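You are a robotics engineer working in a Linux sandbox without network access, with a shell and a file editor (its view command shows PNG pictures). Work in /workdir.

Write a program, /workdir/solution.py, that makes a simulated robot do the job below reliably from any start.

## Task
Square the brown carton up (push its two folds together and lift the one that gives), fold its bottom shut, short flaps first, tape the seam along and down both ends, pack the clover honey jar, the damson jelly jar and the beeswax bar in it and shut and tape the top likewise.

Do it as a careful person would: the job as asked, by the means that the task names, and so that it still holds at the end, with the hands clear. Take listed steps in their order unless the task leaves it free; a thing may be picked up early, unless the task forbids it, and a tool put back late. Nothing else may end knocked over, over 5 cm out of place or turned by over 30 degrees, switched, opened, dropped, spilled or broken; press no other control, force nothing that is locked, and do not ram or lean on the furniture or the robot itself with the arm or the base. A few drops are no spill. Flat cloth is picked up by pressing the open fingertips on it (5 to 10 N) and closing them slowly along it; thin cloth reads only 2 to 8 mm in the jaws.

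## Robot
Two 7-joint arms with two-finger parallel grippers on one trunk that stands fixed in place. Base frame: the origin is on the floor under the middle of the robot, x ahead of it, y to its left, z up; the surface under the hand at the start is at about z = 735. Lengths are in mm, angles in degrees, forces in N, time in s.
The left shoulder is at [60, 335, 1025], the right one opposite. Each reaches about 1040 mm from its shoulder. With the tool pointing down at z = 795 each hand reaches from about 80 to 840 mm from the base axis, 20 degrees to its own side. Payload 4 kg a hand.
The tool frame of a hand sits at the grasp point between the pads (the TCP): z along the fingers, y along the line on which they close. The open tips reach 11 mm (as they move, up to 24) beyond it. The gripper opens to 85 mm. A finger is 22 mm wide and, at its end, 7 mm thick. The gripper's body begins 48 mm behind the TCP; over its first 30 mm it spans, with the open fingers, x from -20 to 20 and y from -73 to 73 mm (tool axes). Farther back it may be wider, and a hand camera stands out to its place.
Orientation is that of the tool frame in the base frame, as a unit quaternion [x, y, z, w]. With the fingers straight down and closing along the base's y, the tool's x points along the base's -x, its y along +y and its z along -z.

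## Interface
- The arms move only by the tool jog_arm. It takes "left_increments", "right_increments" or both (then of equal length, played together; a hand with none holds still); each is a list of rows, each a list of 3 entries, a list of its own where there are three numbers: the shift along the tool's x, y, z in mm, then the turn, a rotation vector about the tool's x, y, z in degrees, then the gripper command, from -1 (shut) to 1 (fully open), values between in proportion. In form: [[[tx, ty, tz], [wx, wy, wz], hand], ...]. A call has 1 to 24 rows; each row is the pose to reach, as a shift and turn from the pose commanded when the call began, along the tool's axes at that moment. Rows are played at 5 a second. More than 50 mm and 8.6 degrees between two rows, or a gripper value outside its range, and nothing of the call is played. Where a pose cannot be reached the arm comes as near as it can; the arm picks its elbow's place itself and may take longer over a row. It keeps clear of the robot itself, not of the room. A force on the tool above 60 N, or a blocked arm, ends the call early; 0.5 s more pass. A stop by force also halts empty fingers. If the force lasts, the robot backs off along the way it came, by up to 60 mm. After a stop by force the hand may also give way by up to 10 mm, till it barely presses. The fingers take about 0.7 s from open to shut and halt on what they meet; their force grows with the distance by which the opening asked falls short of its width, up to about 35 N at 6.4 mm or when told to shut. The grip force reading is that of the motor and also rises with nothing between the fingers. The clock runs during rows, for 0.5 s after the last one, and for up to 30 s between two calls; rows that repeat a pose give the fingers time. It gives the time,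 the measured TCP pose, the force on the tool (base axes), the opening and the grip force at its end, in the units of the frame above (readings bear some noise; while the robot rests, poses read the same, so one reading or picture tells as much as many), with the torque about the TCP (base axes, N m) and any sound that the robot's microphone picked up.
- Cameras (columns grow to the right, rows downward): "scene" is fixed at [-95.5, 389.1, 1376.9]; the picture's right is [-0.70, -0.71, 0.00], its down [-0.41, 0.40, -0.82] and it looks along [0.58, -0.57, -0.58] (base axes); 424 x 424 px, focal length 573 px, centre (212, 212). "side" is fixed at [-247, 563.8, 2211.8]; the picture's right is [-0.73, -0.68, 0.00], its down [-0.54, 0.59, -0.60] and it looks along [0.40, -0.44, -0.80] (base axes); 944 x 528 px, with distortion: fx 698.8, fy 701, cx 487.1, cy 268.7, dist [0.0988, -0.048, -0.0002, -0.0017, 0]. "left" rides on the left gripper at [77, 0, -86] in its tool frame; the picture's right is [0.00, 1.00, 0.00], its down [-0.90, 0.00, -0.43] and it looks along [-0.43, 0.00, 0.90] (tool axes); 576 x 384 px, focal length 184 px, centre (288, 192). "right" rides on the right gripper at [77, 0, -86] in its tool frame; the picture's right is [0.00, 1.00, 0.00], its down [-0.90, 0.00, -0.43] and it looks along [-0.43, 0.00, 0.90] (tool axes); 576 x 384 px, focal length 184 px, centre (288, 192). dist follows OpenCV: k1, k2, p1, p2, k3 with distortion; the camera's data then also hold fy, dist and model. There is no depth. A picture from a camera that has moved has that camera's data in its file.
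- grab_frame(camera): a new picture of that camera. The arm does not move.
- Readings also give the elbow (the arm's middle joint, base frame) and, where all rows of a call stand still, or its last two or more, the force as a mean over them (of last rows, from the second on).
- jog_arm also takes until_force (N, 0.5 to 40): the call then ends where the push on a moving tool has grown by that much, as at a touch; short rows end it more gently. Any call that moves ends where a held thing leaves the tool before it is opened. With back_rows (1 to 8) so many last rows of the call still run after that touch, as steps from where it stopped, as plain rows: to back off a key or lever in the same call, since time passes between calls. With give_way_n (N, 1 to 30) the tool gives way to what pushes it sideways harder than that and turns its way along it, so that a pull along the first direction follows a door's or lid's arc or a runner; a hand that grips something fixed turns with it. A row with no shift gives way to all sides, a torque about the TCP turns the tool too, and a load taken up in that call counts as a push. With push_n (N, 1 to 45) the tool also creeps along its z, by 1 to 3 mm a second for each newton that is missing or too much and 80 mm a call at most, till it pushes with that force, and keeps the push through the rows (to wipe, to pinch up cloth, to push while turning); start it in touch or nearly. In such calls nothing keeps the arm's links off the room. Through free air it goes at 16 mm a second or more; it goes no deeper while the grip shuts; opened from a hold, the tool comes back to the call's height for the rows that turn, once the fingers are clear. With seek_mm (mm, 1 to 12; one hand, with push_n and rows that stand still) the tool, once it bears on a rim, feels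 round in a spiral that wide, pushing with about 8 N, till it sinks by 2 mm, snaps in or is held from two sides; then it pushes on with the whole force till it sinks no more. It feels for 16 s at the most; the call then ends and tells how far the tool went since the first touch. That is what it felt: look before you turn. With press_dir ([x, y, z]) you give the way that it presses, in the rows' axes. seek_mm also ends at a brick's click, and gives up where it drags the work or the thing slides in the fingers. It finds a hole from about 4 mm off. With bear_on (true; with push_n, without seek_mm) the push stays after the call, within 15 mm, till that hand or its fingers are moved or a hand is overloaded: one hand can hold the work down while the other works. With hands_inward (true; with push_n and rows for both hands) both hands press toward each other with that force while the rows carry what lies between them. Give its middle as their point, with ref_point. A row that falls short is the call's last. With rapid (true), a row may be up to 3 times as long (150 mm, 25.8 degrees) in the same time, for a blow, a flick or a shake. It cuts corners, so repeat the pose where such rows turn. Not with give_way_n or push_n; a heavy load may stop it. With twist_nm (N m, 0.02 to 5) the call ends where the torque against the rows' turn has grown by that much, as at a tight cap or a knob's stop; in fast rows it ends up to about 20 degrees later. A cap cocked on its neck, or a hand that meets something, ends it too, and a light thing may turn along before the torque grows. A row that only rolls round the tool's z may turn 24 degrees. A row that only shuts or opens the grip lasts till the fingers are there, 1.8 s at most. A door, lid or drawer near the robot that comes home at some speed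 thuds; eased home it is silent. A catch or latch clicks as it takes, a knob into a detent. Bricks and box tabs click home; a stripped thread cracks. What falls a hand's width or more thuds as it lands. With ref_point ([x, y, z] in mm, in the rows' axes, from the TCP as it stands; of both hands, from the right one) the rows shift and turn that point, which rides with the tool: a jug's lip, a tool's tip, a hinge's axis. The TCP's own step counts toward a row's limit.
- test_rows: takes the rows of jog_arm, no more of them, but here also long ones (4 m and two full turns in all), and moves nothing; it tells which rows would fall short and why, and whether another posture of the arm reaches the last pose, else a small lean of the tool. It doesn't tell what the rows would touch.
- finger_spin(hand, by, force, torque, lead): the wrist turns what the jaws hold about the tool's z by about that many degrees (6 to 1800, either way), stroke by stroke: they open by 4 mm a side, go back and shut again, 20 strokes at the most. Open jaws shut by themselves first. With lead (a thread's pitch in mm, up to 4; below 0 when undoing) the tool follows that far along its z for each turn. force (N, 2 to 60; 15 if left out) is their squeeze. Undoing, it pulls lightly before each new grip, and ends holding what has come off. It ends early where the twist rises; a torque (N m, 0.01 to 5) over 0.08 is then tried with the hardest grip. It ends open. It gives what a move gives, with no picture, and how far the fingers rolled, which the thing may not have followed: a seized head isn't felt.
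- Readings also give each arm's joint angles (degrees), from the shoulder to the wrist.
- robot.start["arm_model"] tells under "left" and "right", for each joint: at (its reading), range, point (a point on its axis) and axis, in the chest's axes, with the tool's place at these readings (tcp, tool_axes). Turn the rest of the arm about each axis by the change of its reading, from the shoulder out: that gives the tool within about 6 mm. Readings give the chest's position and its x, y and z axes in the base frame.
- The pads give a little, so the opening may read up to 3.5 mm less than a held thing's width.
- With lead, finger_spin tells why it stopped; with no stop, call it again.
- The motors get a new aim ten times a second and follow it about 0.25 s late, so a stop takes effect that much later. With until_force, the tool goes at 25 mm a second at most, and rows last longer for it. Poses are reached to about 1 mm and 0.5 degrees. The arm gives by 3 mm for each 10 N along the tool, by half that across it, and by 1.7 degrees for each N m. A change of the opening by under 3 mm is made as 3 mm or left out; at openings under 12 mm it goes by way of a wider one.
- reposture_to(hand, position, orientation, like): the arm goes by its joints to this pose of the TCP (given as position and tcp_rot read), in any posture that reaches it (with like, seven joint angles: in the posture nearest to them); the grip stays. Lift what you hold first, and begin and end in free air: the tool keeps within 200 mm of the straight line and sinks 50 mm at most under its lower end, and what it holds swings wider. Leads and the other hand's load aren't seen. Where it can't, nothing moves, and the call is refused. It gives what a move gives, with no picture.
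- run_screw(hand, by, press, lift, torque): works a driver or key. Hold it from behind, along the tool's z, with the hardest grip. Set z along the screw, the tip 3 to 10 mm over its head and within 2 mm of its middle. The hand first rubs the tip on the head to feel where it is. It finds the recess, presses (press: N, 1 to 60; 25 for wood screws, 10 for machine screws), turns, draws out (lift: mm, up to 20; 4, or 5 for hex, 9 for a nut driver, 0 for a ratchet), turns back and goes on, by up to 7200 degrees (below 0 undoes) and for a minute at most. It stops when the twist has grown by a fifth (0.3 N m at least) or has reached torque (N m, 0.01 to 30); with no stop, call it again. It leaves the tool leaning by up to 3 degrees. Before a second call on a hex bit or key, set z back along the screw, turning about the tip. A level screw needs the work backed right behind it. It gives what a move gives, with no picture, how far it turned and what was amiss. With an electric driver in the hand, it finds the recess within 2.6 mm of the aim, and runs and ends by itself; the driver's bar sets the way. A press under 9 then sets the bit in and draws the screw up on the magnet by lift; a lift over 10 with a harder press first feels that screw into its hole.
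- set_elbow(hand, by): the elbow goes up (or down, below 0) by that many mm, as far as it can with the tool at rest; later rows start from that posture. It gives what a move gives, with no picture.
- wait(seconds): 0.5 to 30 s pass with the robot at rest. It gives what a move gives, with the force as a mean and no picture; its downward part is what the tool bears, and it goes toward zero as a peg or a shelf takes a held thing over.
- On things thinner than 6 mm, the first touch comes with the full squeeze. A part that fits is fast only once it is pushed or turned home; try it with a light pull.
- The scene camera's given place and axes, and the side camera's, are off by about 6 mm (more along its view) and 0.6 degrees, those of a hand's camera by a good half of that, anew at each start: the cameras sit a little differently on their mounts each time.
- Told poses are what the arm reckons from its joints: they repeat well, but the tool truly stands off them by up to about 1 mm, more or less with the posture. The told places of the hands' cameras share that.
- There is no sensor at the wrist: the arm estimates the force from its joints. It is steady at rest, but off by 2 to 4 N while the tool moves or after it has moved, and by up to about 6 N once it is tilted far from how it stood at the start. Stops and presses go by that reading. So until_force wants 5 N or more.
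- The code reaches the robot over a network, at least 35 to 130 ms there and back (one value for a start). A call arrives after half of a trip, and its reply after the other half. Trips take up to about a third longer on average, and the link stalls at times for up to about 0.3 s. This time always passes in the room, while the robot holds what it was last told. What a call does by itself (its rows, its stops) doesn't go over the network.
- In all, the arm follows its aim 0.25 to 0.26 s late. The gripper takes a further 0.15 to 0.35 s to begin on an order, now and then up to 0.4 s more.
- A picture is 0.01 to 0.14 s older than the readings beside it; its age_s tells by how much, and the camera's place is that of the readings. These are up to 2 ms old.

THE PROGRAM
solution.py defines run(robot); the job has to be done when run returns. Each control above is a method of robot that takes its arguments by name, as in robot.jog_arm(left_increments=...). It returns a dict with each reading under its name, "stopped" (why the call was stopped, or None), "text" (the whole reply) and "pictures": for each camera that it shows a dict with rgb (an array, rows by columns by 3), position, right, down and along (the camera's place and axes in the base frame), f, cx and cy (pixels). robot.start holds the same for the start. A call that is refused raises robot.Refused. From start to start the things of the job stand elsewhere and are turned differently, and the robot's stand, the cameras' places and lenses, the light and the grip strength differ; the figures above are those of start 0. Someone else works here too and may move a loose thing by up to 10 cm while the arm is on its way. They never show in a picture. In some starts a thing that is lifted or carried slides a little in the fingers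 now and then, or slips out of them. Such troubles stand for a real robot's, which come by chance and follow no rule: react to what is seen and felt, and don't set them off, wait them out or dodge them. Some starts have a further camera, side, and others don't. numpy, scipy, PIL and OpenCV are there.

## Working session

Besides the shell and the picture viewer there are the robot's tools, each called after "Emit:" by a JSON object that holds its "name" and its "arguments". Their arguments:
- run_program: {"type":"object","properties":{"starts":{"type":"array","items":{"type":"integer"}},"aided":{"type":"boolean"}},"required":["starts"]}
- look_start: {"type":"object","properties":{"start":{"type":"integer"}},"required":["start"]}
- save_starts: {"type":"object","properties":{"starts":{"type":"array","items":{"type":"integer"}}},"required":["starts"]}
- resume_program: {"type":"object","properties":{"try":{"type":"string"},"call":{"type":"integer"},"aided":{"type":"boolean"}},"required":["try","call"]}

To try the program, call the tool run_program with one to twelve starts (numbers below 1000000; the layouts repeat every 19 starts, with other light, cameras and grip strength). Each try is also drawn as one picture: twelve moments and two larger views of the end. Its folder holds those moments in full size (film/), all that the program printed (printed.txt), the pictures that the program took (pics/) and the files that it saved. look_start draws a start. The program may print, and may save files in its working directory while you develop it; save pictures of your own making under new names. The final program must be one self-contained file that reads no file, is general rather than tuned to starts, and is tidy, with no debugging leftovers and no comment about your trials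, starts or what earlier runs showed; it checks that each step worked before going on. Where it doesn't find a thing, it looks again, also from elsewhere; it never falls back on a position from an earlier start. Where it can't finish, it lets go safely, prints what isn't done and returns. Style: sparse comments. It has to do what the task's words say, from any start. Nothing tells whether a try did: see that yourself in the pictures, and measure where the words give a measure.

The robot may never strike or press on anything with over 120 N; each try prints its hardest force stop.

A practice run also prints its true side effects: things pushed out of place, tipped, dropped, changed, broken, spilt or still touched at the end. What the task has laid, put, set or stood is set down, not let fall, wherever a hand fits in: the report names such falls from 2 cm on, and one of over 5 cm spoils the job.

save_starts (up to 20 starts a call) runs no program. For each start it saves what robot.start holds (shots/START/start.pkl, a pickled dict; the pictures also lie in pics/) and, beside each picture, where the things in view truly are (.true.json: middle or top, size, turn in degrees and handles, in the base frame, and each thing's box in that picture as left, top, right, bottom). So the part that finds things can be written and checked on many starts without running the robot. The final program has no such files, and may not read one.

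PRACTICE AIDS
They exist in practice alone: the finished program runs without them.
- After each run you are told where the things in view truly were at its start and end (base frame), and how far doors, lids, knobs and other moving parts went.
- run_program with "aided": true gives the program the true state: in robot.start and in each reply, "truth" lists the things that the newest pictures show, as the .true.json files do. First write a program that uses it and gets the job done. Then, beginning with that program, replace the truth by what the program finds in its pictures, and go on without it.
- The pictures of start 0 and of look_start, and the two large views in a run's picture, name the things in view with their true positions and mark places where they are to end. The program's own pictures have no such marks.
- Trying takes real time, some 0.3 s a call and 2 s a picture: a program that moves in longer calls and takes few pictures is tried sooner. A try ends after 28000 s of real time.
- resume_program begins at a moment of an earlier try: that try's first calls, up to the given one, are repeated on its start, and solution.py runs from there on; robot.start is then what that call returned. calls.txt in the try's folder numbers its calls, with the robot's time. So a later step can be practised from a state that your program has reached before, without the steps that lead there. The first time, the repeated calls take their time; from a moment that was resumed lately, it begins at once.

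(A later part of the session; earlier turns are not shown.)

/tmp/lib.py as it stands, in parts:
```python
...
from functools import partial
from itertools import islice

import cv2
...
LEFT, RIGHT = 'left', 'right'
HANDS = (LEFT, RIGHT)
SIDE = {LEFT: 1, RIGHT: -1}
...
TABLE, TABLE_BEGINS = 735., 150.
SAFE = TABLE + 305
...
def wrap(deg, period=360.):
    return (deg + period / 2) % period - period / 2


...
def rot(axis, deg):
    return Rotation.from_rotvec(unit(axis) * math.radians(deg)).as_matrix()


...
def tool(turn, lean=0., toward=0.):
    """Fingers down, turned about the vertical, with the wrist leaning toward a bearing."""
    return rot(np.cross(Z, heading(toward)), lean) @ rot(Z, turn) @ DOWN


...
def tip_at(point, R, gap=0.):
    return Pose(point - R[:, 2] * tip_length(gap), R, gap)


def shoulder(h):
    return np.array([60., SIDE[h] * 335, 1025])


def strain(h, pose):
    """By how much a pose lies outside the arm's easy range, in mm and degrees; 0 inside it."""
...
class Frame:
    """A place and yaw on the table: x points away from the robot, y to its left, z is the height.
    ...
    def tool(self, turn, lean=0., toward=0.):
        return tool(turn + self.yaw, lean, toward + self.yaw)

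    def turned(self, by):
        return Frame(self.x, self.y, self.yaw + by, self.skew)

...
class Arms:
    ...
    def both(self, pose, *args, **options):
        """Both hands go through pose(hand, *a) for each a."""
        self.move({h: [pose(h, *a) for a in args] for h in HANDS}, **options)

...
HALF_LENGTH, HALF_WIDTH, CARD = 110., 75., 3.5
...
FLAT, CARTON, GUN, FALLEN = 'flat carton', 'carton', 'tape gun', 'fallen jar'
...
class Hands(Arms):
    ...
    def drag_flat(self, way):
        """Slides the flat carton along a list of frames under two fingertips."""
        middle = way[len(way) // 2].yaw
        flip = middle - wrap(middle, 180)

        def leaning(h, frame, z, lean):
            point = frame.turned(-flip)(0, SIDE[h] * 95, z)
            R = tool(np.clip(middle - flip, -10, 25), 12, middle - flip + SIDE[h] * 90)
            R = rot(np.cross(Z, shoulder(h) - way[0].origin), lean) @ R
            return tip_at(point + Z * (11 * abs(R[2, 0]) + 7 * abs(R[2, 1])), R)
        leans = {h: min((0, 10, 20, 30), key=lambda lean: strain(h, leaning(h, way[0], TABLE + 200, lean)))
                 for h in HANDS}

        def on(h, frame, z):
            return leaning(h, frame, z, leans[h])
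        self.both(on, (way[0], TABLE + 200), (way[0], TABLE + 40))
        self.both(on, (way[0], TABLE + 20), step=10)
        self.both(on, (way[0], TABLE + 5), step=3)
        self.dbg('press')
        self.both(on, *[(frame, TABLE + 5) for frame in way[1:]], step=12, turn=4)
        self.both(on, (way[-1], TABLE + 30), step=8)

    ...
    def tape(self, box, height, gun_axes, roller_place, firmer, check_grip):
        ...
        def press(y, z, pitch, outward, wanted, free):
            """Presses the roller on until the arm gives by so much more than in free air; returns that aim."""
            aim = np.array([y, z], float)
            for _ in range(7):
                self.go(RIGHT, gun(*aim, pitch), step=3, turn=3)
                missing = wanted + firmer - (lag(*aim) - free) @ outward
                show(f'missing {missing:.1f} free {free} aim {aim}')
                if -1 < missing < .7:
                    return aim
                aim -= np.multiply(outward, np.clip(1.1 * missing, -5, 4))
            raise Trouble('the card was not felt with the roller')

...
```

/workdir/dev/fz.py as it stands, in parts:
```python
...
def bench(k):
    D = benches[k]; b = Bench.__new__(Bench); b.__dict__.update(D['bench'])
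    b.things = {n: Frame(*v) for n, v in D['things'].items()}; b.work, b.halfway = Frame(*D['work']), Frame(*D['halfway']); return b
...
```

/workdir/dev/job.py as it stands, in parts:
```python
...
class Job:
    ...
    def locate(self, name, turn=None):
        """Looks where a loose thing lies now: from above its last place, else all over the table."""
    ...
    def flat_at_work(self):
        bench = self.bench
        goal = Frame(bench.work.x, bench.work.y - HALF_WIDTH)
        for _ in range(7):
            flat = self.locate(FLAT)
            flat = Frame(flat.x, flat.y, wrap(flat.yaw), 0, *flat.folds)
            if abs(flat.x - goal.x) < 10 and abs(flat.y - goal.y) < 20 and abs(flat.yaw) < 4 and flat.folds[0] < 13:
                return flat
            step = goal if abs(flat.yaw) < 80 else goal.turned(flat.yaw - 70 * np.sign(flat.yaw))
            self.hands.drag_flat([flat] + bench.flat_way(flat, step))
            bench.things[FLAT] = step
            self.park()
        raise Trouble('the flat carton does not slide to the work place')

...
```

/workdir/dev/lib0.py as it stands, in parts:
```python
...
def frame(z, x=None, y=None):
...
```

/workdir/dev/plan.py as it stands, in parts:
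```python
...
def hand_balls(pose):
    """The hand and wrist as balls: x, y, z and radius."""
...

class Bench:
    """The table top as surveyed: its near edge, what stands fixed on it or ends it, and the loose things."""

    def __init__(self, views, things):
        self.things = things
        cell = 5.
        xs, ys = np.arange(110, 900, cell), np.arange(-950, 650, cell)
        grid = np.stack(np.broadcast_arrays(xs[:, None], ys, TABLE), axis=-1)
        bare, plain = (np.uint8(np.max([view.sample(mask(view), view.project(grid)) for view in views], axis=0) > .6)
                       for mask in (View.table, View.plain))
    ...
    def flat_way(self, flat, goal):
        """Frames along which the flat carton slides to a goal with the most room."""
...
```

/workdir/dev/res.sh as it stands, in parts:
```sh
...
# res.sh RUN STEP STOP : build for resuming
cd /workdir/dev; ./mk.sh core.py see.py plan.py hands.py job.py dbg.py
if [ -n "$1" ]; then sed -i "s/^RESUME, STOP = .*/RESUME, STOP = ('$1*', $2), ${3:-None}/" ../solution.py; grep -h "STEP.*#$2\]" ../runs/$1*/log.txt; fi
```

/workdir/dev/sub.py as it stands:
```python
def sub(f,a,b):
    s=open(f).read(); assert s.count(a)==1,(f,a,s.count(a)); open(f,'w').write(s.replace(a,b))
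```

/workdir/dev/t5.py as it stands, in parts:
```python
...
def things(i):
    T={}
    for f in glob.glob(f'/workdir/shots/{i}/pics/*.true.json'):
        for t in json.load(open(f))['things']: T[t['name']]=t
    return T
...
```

View /workdir/v/a.png

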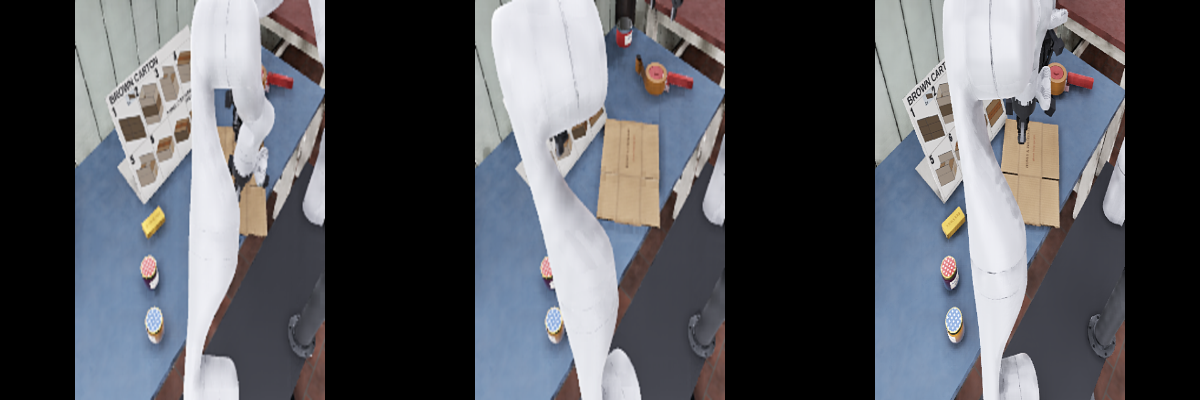

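```bash
cd /workdir/dev; python - <<'E'
from sub import sub
s = open('hands.py').read()
a = s.index("        middle = way[len(way) // 2].yaw"); b = s.index("        self.both(on, (way[0], TABLE + 200)")
s = s[:a] + "        on = fingertips_for(way)\n" + s[b:]
open('hands.py', 'w').write(s)
sub('plan.py', "class Bench:\n", '''def fingertips_for(way):
    """A hand's pose over the flat carton, by frame and height, such that both arms reach all along a way."""
    middle = way[len(way) // 2]
    stations = [(frame, TABLE + 5) for frame in (way[0], middle, way[-1])] + [(way[0], TABLE + 200), (way[-1], SAFE - 20)]

    def fingertip(line, along, leans, h, frame, z):
        point = frame.turned(line - middle.yaw)(SIDE[h] * np.clip(line, -35, 35), SIDE[h] * 95 + along, z)
        R = tool(np.clip(line, -10, 10), 12, line + SIDE[h] * 90)
        R = rot(np.cross(Z, shoulder(h) - way[0].origin), leans[h]) @ R
        return tip_at(point + Z * (11 * abs(R[2, 0]) + 7 * abs(R[2, 1])), R)

    def rated(option):
        _, along, leans = option
        cost = abs(along) / 20 + sum(map(abs, leans.values())) / 10
        for station in stations:
            left, right = (fingertip(*option, h, *station) for h in HANDS)
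            a, b = hand_balls(left), hand_balls(right)
            apart = (cdist(a[:, :3], b[:, :3]) - a[:, 3:] - b[:, 3]).min()
            cost += strain(LEFT, left) + strain(RIGHT, right) + max(0, 25 - apart) + max(0, right.p[1] - left.p[1] - 30)
        return cost
    lines = [line for line in wrap(middle.yaw, 180) + np.array([0, 180]) if line < 125]
    options = product(lines, (0, -45, 45), [{LEFT: a, RIGHT: b} for a, b in product(range(-20, 31, 10), repeat=2)])
    return partial(fingertip, *min(options, key=rated))


class Bench:
''')
sub('core.py', "from itertools import islice\n", "from itertools import islice, product\n")
sub('job.py', """            step = goal if abs(flat.yaw) < 80 else goal.turned(flat.yaw - 70 * np.sign(flat.yaw))
""", """            step = goal.turned(flat.yaw - np.clip(flat.yaw, -50, 50 if flat.yaw > 80 else 80))
""")
sub('job.py', "        for _ in range(7):\n            flat = self.locate(FLAT)", "        for _ in range(8):\n            flat = self.locate(FLAT)")
E
cat core.py see.py plan.py hands.py > /tmp/lib.py; cat > fz4.py <<'E'
import sys, time
sys.argv.append('x')
exec(open('fz.py').read())
def check(b, flat):
    goal = Frame(b.work.x, b.work.y - HALF_WIDTH); out = []
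    while abs(flat.yaw) > 1 or not out:
        step = goal.turned(flat.yaw - np.clip(flat.yaw, -50, 50 if flat.yaw > 80 else 80))
        way = [flat] + b.flat_way(flat, step); t = time.time(); on = fingertips_for(way); t = time.time() - t
        st = [(f, TABLE + 5) for f in way] + [(way[0], TABLE + 200), (way[-1], SAFE - 20)]
        s = max(strain(h, on(h, *a)) for h in HANDS for a in st)
        ap = min((cdist(A[:, :3], B[:, :3]) - A[:, 3:] - B[:, 3]).min() for A, B in ((hand_balls(on(LEFT, *a)), hand_balls(on(RIGHT, *a))) for a in st))
        cr = min(on(LEFT, *a).p[1] - on(RIGHT, *a).p[1] for a in st)
        out.append(f'[{on.args[0]:.0f} {on.args[1]} {on.args[2][LEFT]},{on.args[2][RIGHT]} s{s:.0f} a{ap:.0f} c{cr:.0f}]'); flat = step
    return ' '.join(out), t
for k in range(19):
    b = bench(k); f = b.things[FLAT]; b.things = {FLAT: f, GUN: Frame(500, -630, 15)}
    print(k, round(f.yaw), check(b, f)[0], end=' | ')
print()
for k, x, y in ((2, 370, -280), (17, 590, -30)):
    b = bench(k)
    for yaw in (-170, -130, -100, -75, -50, 60, 80, 100, 130, 160):
        f = Frame(x, y, yaw); b.things = {FLAT: f, GUN: Frame(500, -630, 15)}; print(x, y, yaw, *check(b, f)[:1])
print(check(b, f)[1])
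E
python fz4.py
```

```text
0 -10 [-5 0 0,0 s0 a95 c199] | 1 31 [28 0 0,0 s0 a100 c199] | 2 -3 [-3 0 0,0 s0 a95 c200] | 3 -10 [-9 0 0,0 s0 a96 c200] | 4 -2 [-2 0 0,0 s0 a95 c200] | 5 6 [6 0 0,0 s0 a95 c200] | 6 0 [-0 0 0,0 s0 a95 c200] | 7 -1 [-0 0 0,0 s0 a95 c200] | 8 14 [13 0 0,0 s0 a96 c200] | 9 34 [31 0 0,0 s0 a101 c199] | 10 27 [24 0 0,0 s0 a99 c199] | 11 0 [0 0 0,0 s0 a95 c200] | 12 21 [19 0 0,0 s0 a98 c199] | 13 -26 [-13 0 0,0 s0 a96 c192] | 14 73 [37 0 0,0 s0 a102 c130] | 15 -21 [-19 0 0,0 s0 a98 c199] | 16 -36 [-32 0 0,0 s0 a102 c198] | 17 -5 [-5 0 0,0 s0 a95 c200] | 18 27 [24 0 0,0 s0 a99 c199] | 
370 -280 -170 [15 0 0,-10 s0 a95 c130] [85 0 10,0 s0 a102 c5] [-25 0 10,-10 s0 a94 c124] [-18 0 0,0 s0 a98 c200]
370 -280 -130 [75 0 0,0 s0 a93 c39] [-35 0 10,-20 s0 a83 c112] [-3 0 0,0 s0 a95 c178]
370 -280 -100 [-75 45 30,-20 s37 a63 c48] [-5 0 0,0 s0 a91 c140]
370 -280 -75 [-30 0 0,-20 s0 a75 c114] [-2 0 0,0 s0 a95 c184]
370 -280 -50 [-5 0 0,-10 s0 a81 c139]
370 -280 60 [54 0 0,0 s0 a94 c162]
370 -280 80 [40 0 0,0 s0 a101 c110]
370 -280 100 [55 0 0,0 s0 a93 c42] [5 0 0,0 s0 a91 c140]
370 -280 130 [105 0 30,10 s0 a82 c-60] [8 0 0,0 s0 a69 c59]
370 -280 160 [-25 0 10,-20 s0 a86 c123] [85 0 0,0 s0 a88 c2] [6 0 0,0 s0 a81 c115]
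590 -30 -170 [35 0 0,0 s0 a103 c164] [65 0 10,0 s0 a102 c8] [-65 0 20,-10 s0 a109 c141] [-18 0 0,0 s0 a98 c200]
590 -30 -130 [95 0 10,10 s0 a96 c39] [-75 0 20,-10 s0 a93 c111] [-27 0 0,0 s0 a100 c199]
590 -30 -100 [-55 0 20,-10 s0 a59 c44] [-45 0 10,0 s0 a111 c186]
590 -30 -75 [-30 0 10,0 s0 a96 c118] [-22 0 0,0 s0 a99 c199]
590 -30 -50 [-5 0 0,0 s0 a91 c140]
590 -30 60 [54 0 0,10 s0 a102 c164]
590 -30 80 [72 0 0,20 s0 a85 c109]
590 -30 100 [55 0 0,20 s0 a73 c46] [45 0 0,0 s0 a99 c183]
590 -30 130 [-55 0 30,-10 s0 a49 c46] [72 0 0,0 s0 a81 c105]
590 -30 160 [-25 0 20,0 s0 a96 c126] [105 0 10,0 s0 a99 c2] [54 0 0,0 s0 a94 c162]
0.12739253044128418
```

```bash
cd /workdir/dev; ls -la; cat hook_shuffle.py; cat res.sh; cat final.py
```

```text
total 576
drwxr-xr-x  3 agent agent  4096 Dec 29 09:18 .
drwxr-xr-x 11 agent agent  4096 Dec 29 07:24 ..
drwxr-xr-x  2 agent agent  4096 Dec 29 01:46 bak048
-rw-r--r--  1 agent agent 10372 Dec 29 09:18 core.py
-rw-r--r--  1 agent agent  8000 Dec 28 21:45 core_old.py
-rw-r--r--  1 agent agent   725 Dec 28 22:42 crop.py
-rw-r--r--  1 agent agent  4832 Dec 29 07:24 dbg.py
-rw-r--r--  1 agent agent  1076 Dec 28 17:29 e1.py
-rw-r--r--  1 agent agent  1289 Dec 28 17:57 e10.py
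-rw-r--r--  1 agent agent  1386 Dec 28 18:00 e11.py
-rw-r--r--  1 agent agent  1053 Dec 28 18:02 e12.py
-rw-r--r--  1 agent agent  2115 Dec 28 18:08 e13.py
-rw-r--r--  1 agent agent   699 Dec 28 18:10 e14.py
-rw-r--r--  1 agent agent  1926 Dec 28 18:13 e15.py
-rw-r--r--  1 agent agent  1073 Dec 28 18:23 e16.py
-rw-r--r--  1 agent agent   847 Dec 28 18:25 e17.py
-rw-r--r--  1 agent agent  1118 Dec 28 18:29 e18.py
-rw-r--r--  1 agent agent  1103 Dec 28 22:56 e19.py
-rw-r--r--  1 agent agent  1538 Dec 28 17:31 e2.py
-rw-r--r--  1 agent agent   595 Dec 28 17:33 e2b.py
-rw-r--r--  1 agent agent  1820 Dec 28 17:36 e3.py
-rw-r--r--  1 agent agent  1091 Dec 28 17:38 e3b.py
-rw-r--r--  1 agent agent   919 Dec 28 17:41 e4.py
-rw-r--r--  1 agent agent  1213 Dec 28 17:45 e5.py
-rw-r--r--  1 agent agent  1052 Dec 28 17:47 e6.py
-rw-r--r--  1 agent agent  1119 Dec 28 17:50 e7.py
-rw-r--r--  1 agent agent   962 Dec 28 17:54 e8.py
-rw-r--r--  1 agent agent   564 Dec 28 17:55 e9.py
-rw-r--r--  1 agent agent   661 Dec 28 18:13 ex.py
-rw-r--r--  1 agent agent   530 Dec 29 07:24 final.py
-rw-r--r--  1 agent agent  1404 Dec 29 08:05 fz.py
-rw-r--r--  1 agent agent  4338 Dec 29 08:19 fz2.py
-rw-r--r--  1 agent agent   727 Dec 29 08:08 fz3.py
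-rw-r--r--  1 agent agent  1366 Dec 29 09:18 fz4.py
-rw-r--r--  1 agent agent 15956 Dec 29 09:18 hands.py
-rw-r--r--  1 agent agent  1327 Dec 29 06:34 hook.py
-rw-r--r--  1 agent agent   932 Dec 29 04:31 hook_dropjob.py
-rw-r--r--  1 agent agent  1690 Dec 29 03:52 hook_drops.py
-rw-r--r--  1 agent agent   525 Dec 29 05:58 hook_inhand.py
-rw-r--r--  1 agent agent  2757 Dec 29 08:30 hook_shuffle.py
-rw-r--r--  1 agent agent  1327 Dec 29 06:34 hook_topple.py
-rw-r--r--  1 agent agent 22700 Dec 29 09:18 job.py
-rw-r--r--  1 agent agent 15781 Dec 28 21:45 job_old.py
-rw-r--r--  1 agent agent  2970 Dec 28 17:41 kin.py
-rw-r--r--  1 agent agent  2464 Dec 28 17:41 kinlib.py
-rwxr-xr-x  1 agent agent   284 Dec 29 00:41 lg.sh
-rw-r--r--  1 agent agent  6789 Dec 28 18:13 lib0.py
-rw-r--r--  1 agent agent   971 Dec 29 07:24 lint.py
-rwxr-xr-x  1 agent agent   104 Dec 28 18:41 mk.sh
-rw-r--r--  1 agent agent   913 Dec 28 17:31 mont.py
-rw-r--r--  1 agent agent   772 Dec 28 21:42 mounts.pkl
-rw-r--r--  1 agent agent 12512 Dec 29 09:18 plan.py
-rw-r--r--  1 agent agent   698 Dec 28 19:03 r1.py
-rw-r--r--  1 agent agent   511 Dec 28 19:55 r2.py
-rw-r--r--  1 agent agent  1050 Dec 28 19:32 r3.py
-rw-r--r--  1 agent agent   446 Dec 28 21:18 r4.py
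-rw-r--r--  1 agent agent   425 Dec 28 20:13 r5.py
-rw-r--r--  1 agent agent   491 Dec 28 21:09 r6.py
-rw-r--r--  1 agent agent   510 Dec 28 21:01 r7.py
-rwxr-xr-x  1 agent agent   280 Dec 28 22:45 res.sh
-rw-r--r--  1 agent agent   617 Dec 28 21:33 s1.py
-rw-r--r--  1 agent agent 20953 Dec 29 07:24 see.py
-rwxr-xr-x  1 agent agent   332 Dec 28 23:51 sm.sh
-rw-r--r--  1 agent agent   111 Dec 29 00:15 sub.py
-rw-r--r--  1 agent agent   524 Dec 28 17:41 t1.py
-rw-r--r--  1 agent agent   578 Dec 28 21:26 t10.py
-rw-r--r--  1 agent agent  1170 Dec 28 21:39 t11.py
-rw-r--r--  1 agent agent   349 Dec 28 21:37 t12.py
-rw-r--r--  1 agent agent   558 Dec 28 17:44 t2.py
-rw-r--r--  1 agent agent   566 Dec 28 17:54 t3.py
-rw-r--r--  1 agent agent  1295 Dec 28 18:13 t4.py
-rw-r--r--  1 agent agent  1865 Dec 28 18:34 t5.py
-rw-r--r--  1 agent agent  1236 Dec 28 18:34 t6.py
-rw-r--r--  1 agent agent   941 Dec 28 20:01 t7.py
-rw-r--r--  1 agent agent  1343 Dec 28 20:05 t8.py
-rw-r--r--  1 agent agent   600 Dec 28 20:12 t9.py
-rw-r--r--  1 agent agent  1693 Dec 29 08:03 tapes.py
-rwxr-xr-x  1 agent agent   322 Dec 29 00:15 tl.sh
-rw-r--r--  1 agent agent   751 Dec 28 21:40 u0.py
-rw-r--r--  1 agent agent  1192 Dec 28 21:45 u1.py
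-rw-r--r--  1 agent agent   792 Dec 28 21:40 u2.py
-rw-r--r--  1 agent agent  2840 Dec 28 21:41 u3.py
-rw-r--r--  1 agent agent  2907 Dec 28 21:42 u3b.py
-rw-r--r--  1 agent agent   737 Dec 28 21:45 u4.py
-rw-r--r--  1 agent agent   378 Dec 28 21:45 u5.py
-rw-r--r--  1 agent agent  1848 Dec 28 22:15 u6.py
-rw-r--r--  1 agent agent   641 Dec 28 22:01 u7.py
-rw-r--r--  1 agent agent   760 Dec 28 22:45 u8.py
-rw-r--r--  1 agent agent  1630 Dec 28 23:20 u9.py
-rw-r--r--  1 agent agent  1594 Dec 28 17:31 vt.py
-rw-r--r--  1 agent agent   557 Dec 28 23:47 w1.py
-rw-r--r--  1 agent agent  1771 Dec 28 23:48 w2.py
-rw-r--r--  1 agent agent   817 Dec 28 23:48 w3.py
-rw-r--r--  1 agent agent  1138 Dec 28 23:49 w4.py
-rw-r--r--  1 agent agent  1335 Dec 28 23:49 w5.py
-rw-r--r--  1 agent agent  1266 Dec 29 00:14 w6.py
-rw-r--r--  1 agent agent  1035 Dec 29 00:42 w7.py
-rw-r--r--  1 agent agent   724 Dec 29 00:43 x1.py
-rw-r--r--  1 agent agent   828 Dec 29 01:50 x10.py
-rw-r--r--  1 agent agent  1142 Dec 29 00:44 x2.py
-rw-r--r--  1 agent agent   959 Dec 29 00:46 x3.py
-rw-r--r--  1 agent agent   721 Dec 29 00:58 x4.py
-rw-r--r--  1 agent agent   954 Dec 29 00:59 x5.py
-rw-r--r--  1 agent agent   390 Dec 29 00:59 x6.py
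-rw-r--r--  1 agent agent   796 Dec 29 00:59 x7.py
-rw-r--r--  1 agent agent   304 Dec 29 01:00 x8.py
-rw-r--r--  1 agent agent  1178 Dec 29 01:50 x9.py
-rw-r--r--  1 agent agent  1416 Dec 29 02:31 y1.py
-rw-r--r--  1 agent agent   769 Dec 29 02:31 y2.py
-rw-r--r--  1 agent agent   879 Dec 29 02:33 y3.py
-rw-r--r--  1 agent agent   839 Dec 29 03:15 y4.py
-rw-r--r--  1 agent agent  1301 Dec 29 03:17 y5.py
-rw-r--r--  1 agent agent   849 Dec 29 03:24 y6.py
-rw-r--r--  1 agent agent  1207 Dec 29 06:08 z1.py
-rw-r--r--  1 agent agent   973 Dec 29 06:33 z2.py
-rw-r--r--  1 agent agent   734 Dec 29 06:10 z3.py
-rw-r--r--  1 agent agent   821 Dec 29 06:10 z4.py
-rw-r--r--  1 agent agent   708 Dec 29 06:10 z5.py
-rw-r--r--  1 agent agent   763 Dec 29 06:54 z6.py


def apart(b, name, frame):
    me = footprint(name, frame); out = {}
    for n, f in b.things.items():
        if n != name:
            o = footprint(n, f); inside = cv2.pointPolygonTest(cv2.convexHull(np.float32(o[:, :2])), (frame.x, frame.y), False) > 0
            out[n] = -1 if inside else cdist(me[:, :2], o[:, :2]).min()
    out['fixed'] = cdist(me[:, :2], b.fixed[:, :2]).min(); out['edge'] = me[:, 0].min() - b.edge
    return out


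def shuffle(self):
    hands = self.hands
    self.persist('find', self.survey)
    self.persist('room', self.ready_gun)
    b = self.bench
    r = np.random.default_rng(int(self.robot.start['pictures']['left']['rgb'].sum()))
    target = r.choice([-1, 1]) * r.choice([r.uniform(45, 100), r.uniform(45, 100), r.uniform(100, 180)])
    ahead = b.fixed[(abs(b.fixed[:, 1] + 230) < 200) & (b.fixed[:, 0] > 480), 0].min(initial=900)
    x = max(min(450, ahead - 232), b.edge + 75)
    for _ in range(5):
        flat = self.locate(FLAT); flat = Frame(flat.x, flat.y, wrap(flat.yaw))
        if abs(wrap(target - flat.yaw)) < 12: break
        step = Frame(x, -240, flat.yaw + np.clip(target - flat.yaw, -60, 60))
        hands.drag_flat([flat] + b.flat_way(flat, step)); b.things[FLAT] = step; self.park()
    flat = b.things[FLAT]
    for name in sorted(GOODS, key=lambda n: b.things[n].y):
        try:
            frame, pose = self.take(name, lambda frame: b.grasp(name, frame, ANY_LEAN)[0])
            turn = swing_and_turn(pose.R, 1)[1]
            for _ in range(3000):
                by = r.uniform(-70, 70) * (name == BAR)
                t = Frame(r.uniform(220, 690), flat.y + r.uniform(150, 560), frame.yaw + by); g = apart(b, name, t)
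                there = Pose(t.place(frame.local(pose.p)), t.R @ frame.R.T @ pose.R, pose.gap)
                if (-50 < t.y < 320 and g[FLAT] > 8 and g['fixed'] > 35 and g['edge'] > 30 and min(g.get(m, 99) for m in GOODS) > 25 and 0 < turn + by < 290
                        and not strain(LEFT, there) and not strain(LEFT, there.shifted(Z * 85)) and clearance(hand_balls(there), b.obstacles(name)) > 3): break
            else: t = frame
            self.carry(t, 85); self.park()
        except Trouble as t:
            print('shuffle', name, t); self.recovered()
    for _ in range(300):
        t = Frame(r.uniform(380, 580), r.uniform(-625, -480), r.uniform(-35, 45)); g = apart(b, GUN, t)
        if g[FLAT] > 10 and g['fixed'] > 55 and g['edge'] > 30:
            self.gun_home = t; self.persist('gun', self.tidy); break
    print('shuffled', round(target), {k[:4]: (round(f.x), round(f.y), round(f.yaw)) for k, f in b.things.items()}, hands.reading['clock'])
    self.bench = self.box = self.gun_home = None
    _job(self)
_job = Job.run
Job.run = shuffle
#!/bin/bash
# res.sh RUN STEP STOP : build for resuming
cd /workdir/dev; ./mk.sh core.py see.py plan.py hands.py job.py dbg.py
if [ -n "$1" ]; then sed -i "s/^RESUME, STOP = .*/RESUME, STOP = ('$1*', $2), ${3:-None}/" ../solution.py; grep -h "STEP.*#$2\]" ../runs/$1*/log.txt; fi
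import re, ast
src = ''.join(open(f'/workdir/dev/{f}.py').read() for f in ('core', 'see', 'plan', 'hands', 'job'))
src = src.replace("""        def show(tag, picture=False):
            self.dbg(f'{tag} roller {roller()}', picture, [RIGHT])

""", '')
lines = [l for l in src.split('\n') if not re.match(r'\s*((self\.|hands\.|self\.hands\.)dbg\(|show\(|steps = steps\[FIRST)', l)]
src = '\n'.join(lines)
assert 'dbg' not in src and 'FIRST' not in src
ast.parse(src)
open('/workdir/solution.py', 'w').write(src.rstrip('\n') + '\n')
```

```bash
cd /workdir/dev; wc -l core.py see.py plan.py hands.py job.py; cat job.py
```

```text
  286 core.py
  411 see.py
  224 plan.py
  314 hands.py
  485 job.py
 1720 total


PARKED = {LEFT: Pose((470, 130, 1065), tool(90), 85.), RIGHT: Pose((470, -470, 1065), tool(-90), 85.)}
POSTURE = {LEFT: (9, 22, -26, 77, 9, 83, 56), RIGHT: (-55, 26, -57, 81, 22, 84, 88)}
FLOOR = 2 * CARD
HAND = {FLAT: RIGHT, GUN: RIGHT, FALLEN: LEFT, **dict.fromkeys(GOODS, LEFT)}
TRIES = 5


class Job:
    def __init__(self, robot):
        self.robot, self.hands = robot, Hands(robot)
        self.mounts = {h: np.zeros(6) for h in HANDS}
        self.bench = self.box = self.overhead = self.gun_home = self.held = None

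    def view(self, h):
        self.hands.wait(.5)
        return View(self.robot.grab_frame(camera=h)['pictures'][h], self.mounts[h], self.hands.gap(h))

    def park(self):
        """Brings the empty hands up and apart, and unwinds an arm that has come into an odd posture."""
        hands = self.hands
        hands.rise(SAFE)
        hands.attempt({h: [PARKED[h]] for h in HANDS}, step=45.)
        for h in HANDS:
            off = abs(hands.joints(h) - POSTURE[h]).max()
            if off > 55:
                hands.dbg('odd', False, [h])
                hands.attempt({h: [Pose(PARKED[h].p + Z * 45)]})
            if off > 20 or h in hands.guessed:
                hands.reposture(h, PARKED[h].shifted(Z * 45 * (off > 55)), POSTURE[h])
        if any(norm(hands.aim[h].p - PARKED[h].p) > 1 for h in HANDS):
            hands.move({h: [PARKED[h]] for h in HANDS})
        hands.dbg('parked')

    def sweep(self, shift=0.):
        """Views of the whole table from both hands."""
        self.park()
        views = {h: [] for h in HANDS}
        for x, turn in ((390, 5), (470, 90), (523, 180)):
            self.hands.both(lambda h: Pose((x + shift, SIDE[h] * (255 + shift) - 125, 1065), tool(SIDE[h] * turn)), ())
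            for h in HANDS:
                views[h].append(self.view(h))
        return views

    @staticmethod
    def find_anywhere(views, name):
        h, y = {FLAT: (None, -130), GUN: (RIGHT, -500)}.get(name, (LEFT, 130))
        everything = views[LEFT] + views[RIGHT]
        return (find_loose(views.get(h, everything), name, Frame(470, y), 360)
                or find_loose(everything, name, Frame(470, -150), 620))

    def survey(self, attempt):
        """Finds everything, and on these things how the two cameras sit on their mounts."""
        views = self.sweep(40. * (0, 1, -1)[attempt % 3])
        everything, mounts = views[LEFT] + views[RIGHT], list(self.mounts.values())
        for mount in mounts:
            mount[:] = 0
        sheet, = search(everything, SHEET, Frame(460, -130), 340, cell=5.)
        flat, = fit(everything, [(SHAPES[FLAT], slot_to_left(everything, sheet))], (9, 5, 3), mounts)
        things = {FLAT: flat if flat.fits > .7 else None}
        things.update({name: self.find_anywhere(views, name) for name in (GUN, *GOODS)})
        missing = [name for name, frame in things.items() if frame is None]
        if missing:
            raise Trouble('not found: ' + ', '.join(missing))
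        frames = fit(everything, [(SHAPES[name], frame) for name, frame in things.items()], (3, 2), mounts)
        self.bench = Bench(everything, dict(zip(things, frames)))
        self.park()

    def look(self, h, frame, height, turn):
        """A view with the hand's camera over a place, or as near to that as the arm likes."""
        R = tool(turn)
        pose = Pose(frame(0, 0, height) - 54 * R[:, 0], R, 85.)
        for _ in range(15):
            if strain(h, pose):
                pose = pose.shifted(.1 * ((380, SIDE[h] * 300, height) - pose.p))
        self.hands.rise(SAFE, [h])
        self.hands.go(h, pose, step=45.)
        return self.view(h)

    def goods(self):
        """What is still to be packed, from left to right."""
        things = self.bench.things
        return sorted(set(GOODS) & set(things), key=lambda name: -things[name].y)

    def follow_goods(self, view, but=None):
        things = self.bench.things
        for name in self.goods():
            if name != but:
                things[name] = find_loose([view], name, things[name], 120) or things[name]

    def locate(self, name, turn=None):
        """Looks where a loose thing lies now: from above its last place, else all over the table."""
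        things = self.bench.things
        h = HAND[name]
        for _ in range(4):
            last = things[name]
            facing = turn if h == LEFT else wrap(last.yaw, 180) - 180
            middle = Frame(*last(-20, 0)[:2]) if name == GUN else last
            view = self.look(h, middle, SAFE + 40 * (name == FLAT), facing)
            if h == LEFT:
                self.follow_goods(view, name)
            found = find_loose([view], name, last, 130) or self.search_table(name)
            if found is None:
                break
            things[name] = found
            if found.distance(last) < 30:
                return found
        raise Trouble(f'the {name} was not found')

    def search_table(self, name):
        """Looks all over the table for a thing; a jar or the gun that has fallen over is set right."""
        views = self.sweep()
        found = self.find_anywhere(views, name)
        fallen = self.find_anywhere(views, FALLEN) if name in JARS else None
        if name == GUN and found is None:
            fallen = find_gun_on_edge(views[RIGHT], Frame(500, -520), 280)
        self.hands.dbg(f'fallen {fallen and (fallen.x, fallen.y, fallen.yaw, fallen.fits)}', False, [])
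        if fallen is None or found and (found.fits > fallen.fits or found.distance(fallen) > 40):
            return found
        self.park()
        if name == GUN:
            self.hands.lay_gun_flat(fallen, Frame(self.bench.work.x + 70, -550, -30))
        else:
            self.stand_jar_up(name, fallen)
        return self.find_anywhere(self.sweep(), name)

    def stand_jar_up(self, name, jar):
        """Lays a fallen jar down where there is room, grips it anew and swings it upright."""
        hands, bench = self.hands, self.bench
        del bench.things[name]
        bench.things[FALLEN] = jar
        try:
            jar, pose = self.take(FALLEN, lambda jar: bench.grasp(FALLEN, jar, (0, 20, -20))[0])
            goal = bench.jar_stand()
            laid = Pose(goal(0, 0, pose.p[2]), goal.R @ jar.R.T @ pose.R)
            hands.go(LEFT, Pose(pose.p + Z * 85), laid.shifted(Z * 85), laid.shifted(Z * 20), step=14, turn=6)
            bench.things[FALLEN] = goal
            self.set_down(laid, 85.)
            jar, pose = self.take(FALLEN, lambda jar: jar_swing(jar)[0])
            stood = jar_swing(jar)[1]
            hands.go(LEFT, Pose(pose.p + Z * 35), Pose(stood.p + Z * 20, stood.R), step=8, turn=5)
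            self.set_down(stood, 85.)
            hands.dbg('stood', True, [LEFT])
        finally:
            bench.things[name] = bench.things.pop(FALLEN)

    def see_carton(self, shape):
        """Looks at the standing carton from above; None if it does not have that shape."""
        height = max(shape.top + 170, SAFE)
        for above in (0, 70, 0):
            last = self.box
            self.overhead = self.look(RIGHT, last, height + above, last.yaw - 180)
            box = find([self.overhead], CARTON, shape, last, 130, last.yaw + np.arange(-48, 49, 3))
            if box:
                self.box = self.bench.things[CARTON] = box
                if box.distance(last) < 35 and box.seen > .8:
                    return box if box.fits > .6 else None
        return None

    def carton_at_work(self, shape, height, goal=None):
        """The stiff carton's place, after bringing it to where there is room to work on it."""
        goal = goal or self.bench.work
        for _ in range(3):
            box = self.see_carton(shape)
            if box is None:
                raise Trouble('the carton does not stand as it should')
            box = Frame(box.x, box.y, box.yaw)
            if abs(box.x - goal.x) < 15 and abs(box.y - goal.y) < 20 and abs(box.yaw - goal.yaw) < 6:
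                return box
            self.hands.slide(box, goal, height)
            self.box = goal
            self.park()
        raise Trouble('the carton does not stay at the work place')

    def take(self, name, choose):
        """Grips a loose thing in the pose chosen for its place, looking once more on the way down."""
        hands, things = self.hands, self.bench.things
        h = HAND[name]
        for _ in range(4):
            frame = self.locate(name, swing_and_turn(choose(things[name]).R, SIDE[h])[1])
            pose = choose(frame)
            if clearance(hand_balls(pose), self.bench.loose(name)) < -3:
                raise Trouble(f'there is no room to grip the {name}')
            high = Pose(pose.p + Z * 200, pose.R, 85.)
            hands.go(h, high.at_height(max(high.p[2], SAFE - 40)), high.shifted(-Z * 100))
            again, = fit([self.view(h)], [(SHAPES[name], frame)])
            hands.dbg(f'again {name} {again.distance(frame):.1f} {again.fits:.2f} {again.seen:.2f}', False, [h])
            if again.fits < .4 or again.distance(frame) > 5:
                continue
            if name == GUN:
                self.gun_home = self.gun_home or frame
            hands.go(h, pose.shifted(Z * 70), step=15)
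            if hands.touch(h, -Z * 70, 10):
                continue
            hands.grip({h: 0. if name == GUN else WIDTHS[name][0] - 6})
            hands.dbg('gripped', False, [h])
            if self.holds(name):
                self.held = name, pose
                return frame, pose
            hands.grip({h: pose.gap})
        raise Trouble(f'the {name} could not be gripped')

    def holds(self, name):
        return any(-4.5 < self.hands.gap(HAND[name]) - width < 3 for width in WIDTHS[name])

    def set_down(self, pose, gap):
        """Lowers what a hand holds until it stands, lets go and lifts the fingers off it."""
        hands, h = self.hands, HAND[self.held[0]]
        hands.touch(h, Z * (pose.p[2] - 1 - hands.aim[h].p[2]), 8)
        hands.dbg('set', False, [h])
        hands.move({h: [Pose(gap=gap)] * 6}, letting_go=True)
        self.held = None
        hands.shift(h, Z * 50, step=15, letting_go=True)

    def put_back(self):
        name, pose = self.held
        hands, h = self.hands, HAND[name]
        hands.rise(SAFE - 20, [h], step=20)
        hands.go(h, Pose(pose.p, pose.R).at_height(SAFE - 20), Pose(pose.p + Z * 30), step=25, turn=6)
        self.set_down(pose, pose.gap)

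    def carry(self, goal, lift):
        """Carries what a hand holds low over the table to a goal and sets it down."""
        name, pose = self.held
        hands, h, start = self.hands, HAND[name], self.bench.things[name]

        def at(k, z):
            frame = start.toward(goal, k)
            return Pose(frame.place(start.local(pose.p)) + Z * z, frame.R @ start.R.T @ pose.R)
        hands.go(h, at(0, lift), step=8)
        hands.go(h, at(.5, lift), at(1, lift), step=14, turn=4)
        self.bench.things[name] = goal
        self.set_down(at(1, 0), pose.gap)

    def move_gun(self, goal, arrived):
        """Slides the gun to a goal, unless it has arrived where it should be."""
        for attempt in range(5):
            if arrived(self.locate(GUN)):
                return
            if attempt < 4:
                gun, _ = self.take(GUN, lambda gun: gun_grip(gun, 0, 180 * (-110 < wrap(gun.yaw) < 150)))
                self.carry(Frame(goal.x, goal.y, gun.yaw + np.clip(wrap(goal.yaw - gun.yaw), -80, 80)), 4)
                self.park()
        raise Trouble('the tape gun does not stay where it is laid')

    def ready_gun(self, attempt=0):
        def handy(gun):
            return gun.y < -605 and gun.x < 570 and -5 < gun.yaw < 32 and strain(RIGHT, gun_grip(gun, GUN_LEAN)) < 8
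        self.move_gun(self.bench.gun_stand(), handy)

    def make_room(self):
        """Moves goods aside that lie on the work place or too cramped to be packed."""
        bench = self.bench
        self.follow_goods(self.view(LEFT))
        for name in self.goods():
            if bench.in_the_way(name, bench.things[name]) or bench.grasp(name, bench.things[name])[1] < 6:
                for thing in bench.hemming_in(name) + [name]:
                    self.move_aside(thing)

    def move_aside(self, name):
        bench = self.bench
        self.park()
        _, pose = self.take(name, lambda frame: bench.grasp(name, frame, ANY_LEAN)[0])
        self.carry(*bench.aside(name, pose))
        if bench.in_the_way(name, self.locate(name, 90)):
            raise Trouble(f'the {name} is still in the way')
        self.park()

    def stand_up(self, attempt):
        """Slides the flat carton to the work place, opens it and stands it on its top flaps."""
        hands, bench = self.hands, self.bench
        if not (self.box and self.see_carton(TUBE)):
            tube = hands.open_tube(self.flat_at_work())
            hands.clasp_tube(tube)
            self.box = Frame(bench.work.x, bench.work.y, 3)
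            hands.roll_over(tube, ON_SIDE + 6, self.box, ON_FLAPS, 81., 58., 8.)
            hands.leave_ends(self.box, ON_FLAPS)
            self.park()
            if not self.see_carton(TUBE):
                raise Trouble('the carton does not stand')
        del bench.things[FLAT]

    def flat_at_work(self):
        bench = self.bench
        goal = Frame(bench.work.x, bench.work.y - HALF_WIDTH)
        for _ in range(8):
            flat = self.locate(FLAT)
            flat = Frame(flat.x, flat.y, wrap(flat.yaw), 0, *flat.folds)
            if abs(flat.x - goal.x) < 10 and abs(flat.y - goal.y) < 20 and abs(flat.yaw) < 4 and flat.folds[0] < 13:
                return flat
            step = goal.turned(flat.yaw - np.clip(flat.yaw, -50, 50 if flat.yaw > 80 else 80))
            self.hands.drag_flat([flat] + bench.flat_way(flat, step))
            bench.things[FLAT] = step
            self.park()
        raise Trouble('the flat carton does not slide to the work place')

    def square_up(self, attempt):
        work = self.bench.work
        for _ in range(4):
            tube = self.see_carton(TUBE)
            if tube is None:
                raise Trouble('the carton does not stand')
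            if abs(tube.skew) < 5 and tube.distance(work) < 15 and abs(tube.yaw - work.yaw) < 6:
                return
            self.hands.square(tube, work, 45. if tube.skew < -3 else 0.)
            self.box = work
            self.park()
        raise Trouble('the corners do not stay square')

    def fold_bottom(self, attempt):
        if attempt == 0 or not self.folded(BOTTOM_UP):
            if attempt:
                self.square_up(attempt)
            self.hands.fold_bottom(Frame(self.box.x, self.box.y, self.box.yaw + self.box.skew / 3))
            self.park()
            if not self.folded(BOTTOM_UP):
                raise Trouble('the flaps do not stay folded')

    def folded(self, shape, angle=42.):
        box = self.see_carton(shape)
        return box is not None and min(box.folds) > angle

    def seal(self, shape, height, attempt):
        """Tapes the upper seam and lays the gun down again."""
        hands = self.hands
        self.ready_gun()
        box = self.carton_at_work(shape, height)
        if attempt and self.sealed(shape, height):
            return
        gun, pose = self.take(GUN, lambda gun: gun_grip(gun, GUN_LEAN))
        roller = (gun(*ROLLER, GUN_HEIGHT) - pose.p) @ pose.R - hands.lag(RIGHT) @ pose.R * (1, 0, 1)
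        hub = self.view(RIGHT).hub()

        def check_grip():
            slid = norm(self.view(RIGHT).hub() - hub)
            hands.dbg(f'HUB {hub} {slid:.1f}', False, [])
            if slid > 3.5:
                raise Trouble('the tape gun slid in the fingers')
        hands.tape(box, height, pose.R.T @ gun.R, roller, min(attempt, 2), check_grip)
        hands.go(RIGHT, Pose(pose.p + Z * 45, pose.R), Pose(pose.p + Z * 25), step=20, turn=7)
        self.set_down(pose, pose.gap)
        self.park()
        if not self.sealed(shape, height):
            raise Trouble('the tape is not on all the way')

    def sealed(self, shape, height):
        """Looks at both ends of the carton for tape along the seam and down the walls."""
        if not self.folded(shape, 80.):
            return False
        box, top, views, shares = self.box, height + LID, [], []
        for h in HANDS:
            views.append(self.look(h, Frame(*box(0, SIDE[h] * 240)[:2]), top + 110, box.yaw - 180 * (h == RIGHT)))
            shares.append(tape_share(views[-1:], box, [(SIDE[h] * END, top - depth) for depth in range(12, 45, 4)]))
            self.park()
        shares.append(tape_share(views, box, [(y, top) for y in range(-100, 101, 5)]))
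        self.hands.dbg(f'TAPE {shares}', False, [])
        return min(shares) > .93

    def turn_upright(self, attempt):
        work, halfway = self.bench.work, self.bench.halfway
        if attempt == 0 or self.see_carton(BOTTOM_UP) and self.seam_on_top():
            self.hands.turn_over(self.carton_at_work(BOTTOM_UP, ON_FLAPS), ON_FLAPS, halfway, ON_SIDE)
            self.box = halfway
            self.park()
        if attempt == 0 or self.see_carton(ON_ITS_SIDE):
            self.hands.turn_over(self.carton_at_work(ON_ITS_SIDE, ON_SIDE, halfway), ON_SIDE, work, UPRIGHT)
            self.box = work
            self.park()
        if not self.see_carton(OPEN_BOX) or self.seam_on_top():
            raise Trouble('the carton does not stand upright')

    def seam_on_top(self):
        """Tells the taped bottom from the open top, whose outlines are alike."""
        return tape_share([self.overhead], self.box, [(y, ON_FLAPS + LID) for y in range(-90, 91, 10)]) > .6

    def packed(self, name):
        """Whether the last view into the carton shows another colour than the floor's at a thing's place."""
        square = np.linspace(-16, 16, 17)
        place = colour_at([self.overhead], patch(self.box, square, SLOTS[name][0] + square, SHAPES[name].top + FLOOR))
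        floor = colour_at([self.overhead], patch(self.box, np.r_[-62:-44:3, 46:63:3], 2 * square, TABLE + FLOOR))
        return norm(np.diff(np.log((place + 1) / (floor + 1)))) > .17

    def pack(self, name, attempt):
        box = self.carton_at_work(OPEN_BOX, UPRIGHT)
        if attempt == 0 or not self.packed(name):
            self.park()
            self.put_in(name, box)
            self.park()
            if not (self.see_carton(OPEN_BOX) and self.packed(name)):
                raise Trouble(f'the {name} is not at its place in the carton')
        del self.bench.things[name]

    def put_in(self, name, box):
        hands = self.hands
        y, lean = SLOTS[name]
        self.take(name, lambda frame: self.bench.grasp(name, frame)[0])
        goal = Pose(box(0, y, TABLE + FLOOR + GRIP_HEIGHT[name]), box.tool(90, lean, 90))
        high = Pose(box(0, y * .55, UPRIGHT + 200), box.tool(90, max(lean, 0), 90))
        rim = Pose(box(0, y * .7, TABLE + 160), box.tool(90, max(lean, -12), 90))
        hands.shift(LEFT, Z * 12, step=5)
        hands.rise(high.p[2], [LEFT], step=25)
        hands.go(LEFT, Pose(box(0, 260, high.p[2])), high, step=25)
        hands.go(LEFT, rim, goal.shifted(Z * 50), step=15, turn=4)
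        self.set_down(goal, WIDTHS[name][0] + 7)
        hands.go(LEFT, rim, high, step=20)

    def fold_top(self, attempt):
        if attempt == 0 or not self.folded(SHUT_BOX):
            self.hands.fold_top(self.carton_at_work(OPEN_BOX, UPRIGHT))
            self.park()
            if not self.folded(SHUT_BOX):
                raise Trouble('the flaps do not stay folded')

    def tidy(self, attempt):
        home = self.gun_home
        if home:
            self.move_gun(home, lambda gun: gun.distance(home) < 20 and abs(wrap(gun.yaw - home.yaw)) < 10)
        self.park()

    def recover(self):
        """Draws the hands back from the work, puts back what one of them holds, and parks them."""
        hands = self.hands
        if self.held and not self.holds(self.held[0]):
            self.held = None
        for h in HANDS:
            aim = hands.aim[h]
            if aim.p[2] < SAFE - 30 and not (self.held and HAND[self.held[0]] == h):
                hands.attempt({h: [Pose(gap=min(85., hands.gap(h) + 10))] * 5})
                hands.attempt({h: [hands.aim[h].shifted(-aim.R[:, 2] * 35)]}, step=10)
                hands.attempt({h: [hands.aim[h].at_height(SAFE)]}, step=20)
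        if self.held:
            hands.attempt({h: [PARKED[h]] for h in HANDS if h != HAND[self.held[0]]})
            self.put_back()
        self.park()

    def recovered(self):
        """Whether the hands got clear and empty; if not, what is held is at least set down where it is."""
        for last_resort in (False, False, True):
            try:
                if last_resort and self.held:
                    _, pose = self.held
                    self.set_down(pose, pose.gap)
                self.recover()
                return True
            except Trouble as trouble:
                self.hands.dbg('trouble', True)
                print(f'Trouble in letting go: {trouble}')
        return False

    def run(self):
        steps = [('find the things', self.survey), ('make room', self.ready_gun),
                 ('open the carton', self.stand_up), ('square it up', self.square_up),
                 ('fold the bottom', self.fold_bottom), ('tape the bottom', partial(self.seal, BOTTOM_UP, ON_FLAPS)),
                 ('turn the carton upright', self.turn_upright),
                 *[('pack the ' + name, partial(self.pack, name)) for name in GOODS],
                 ('fold the top', self.fold_top), ('tape the top', partial(self.seal, SHUT_BOX, UPRIGHT)),
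                 ('put the tape gun back', self.tidy)]
        steps = steps[FIRST(self):STOP]
        for k, (what, step) in enumerate(steps):
            self.hands.dbg('STEP ' + what, False, [], self)
            if not self.persist(what, step):
                if step != self.tidy and not self.held:
                    self.persist(*steps[-1])
                print('Not done: ' + ', '.join(what for what, _ in steps[k:-1] or steps[-1:]))
                return
        print('Done.')

    def persist(self, what, step):
        for attempt in range(TRIES):
            try:
                if self.bench and self.goods() and step != self.tidy:
                    self.make_room()
                step(attempt)
                return True
            except Trouble as trouble:
                self.hands.dbg('trouble', True)
                print(f'Trouble at "{what}": {trouble}')
            if not self.recovered():
                break
        return False


def run(robot):
    Job(robot).run()
```

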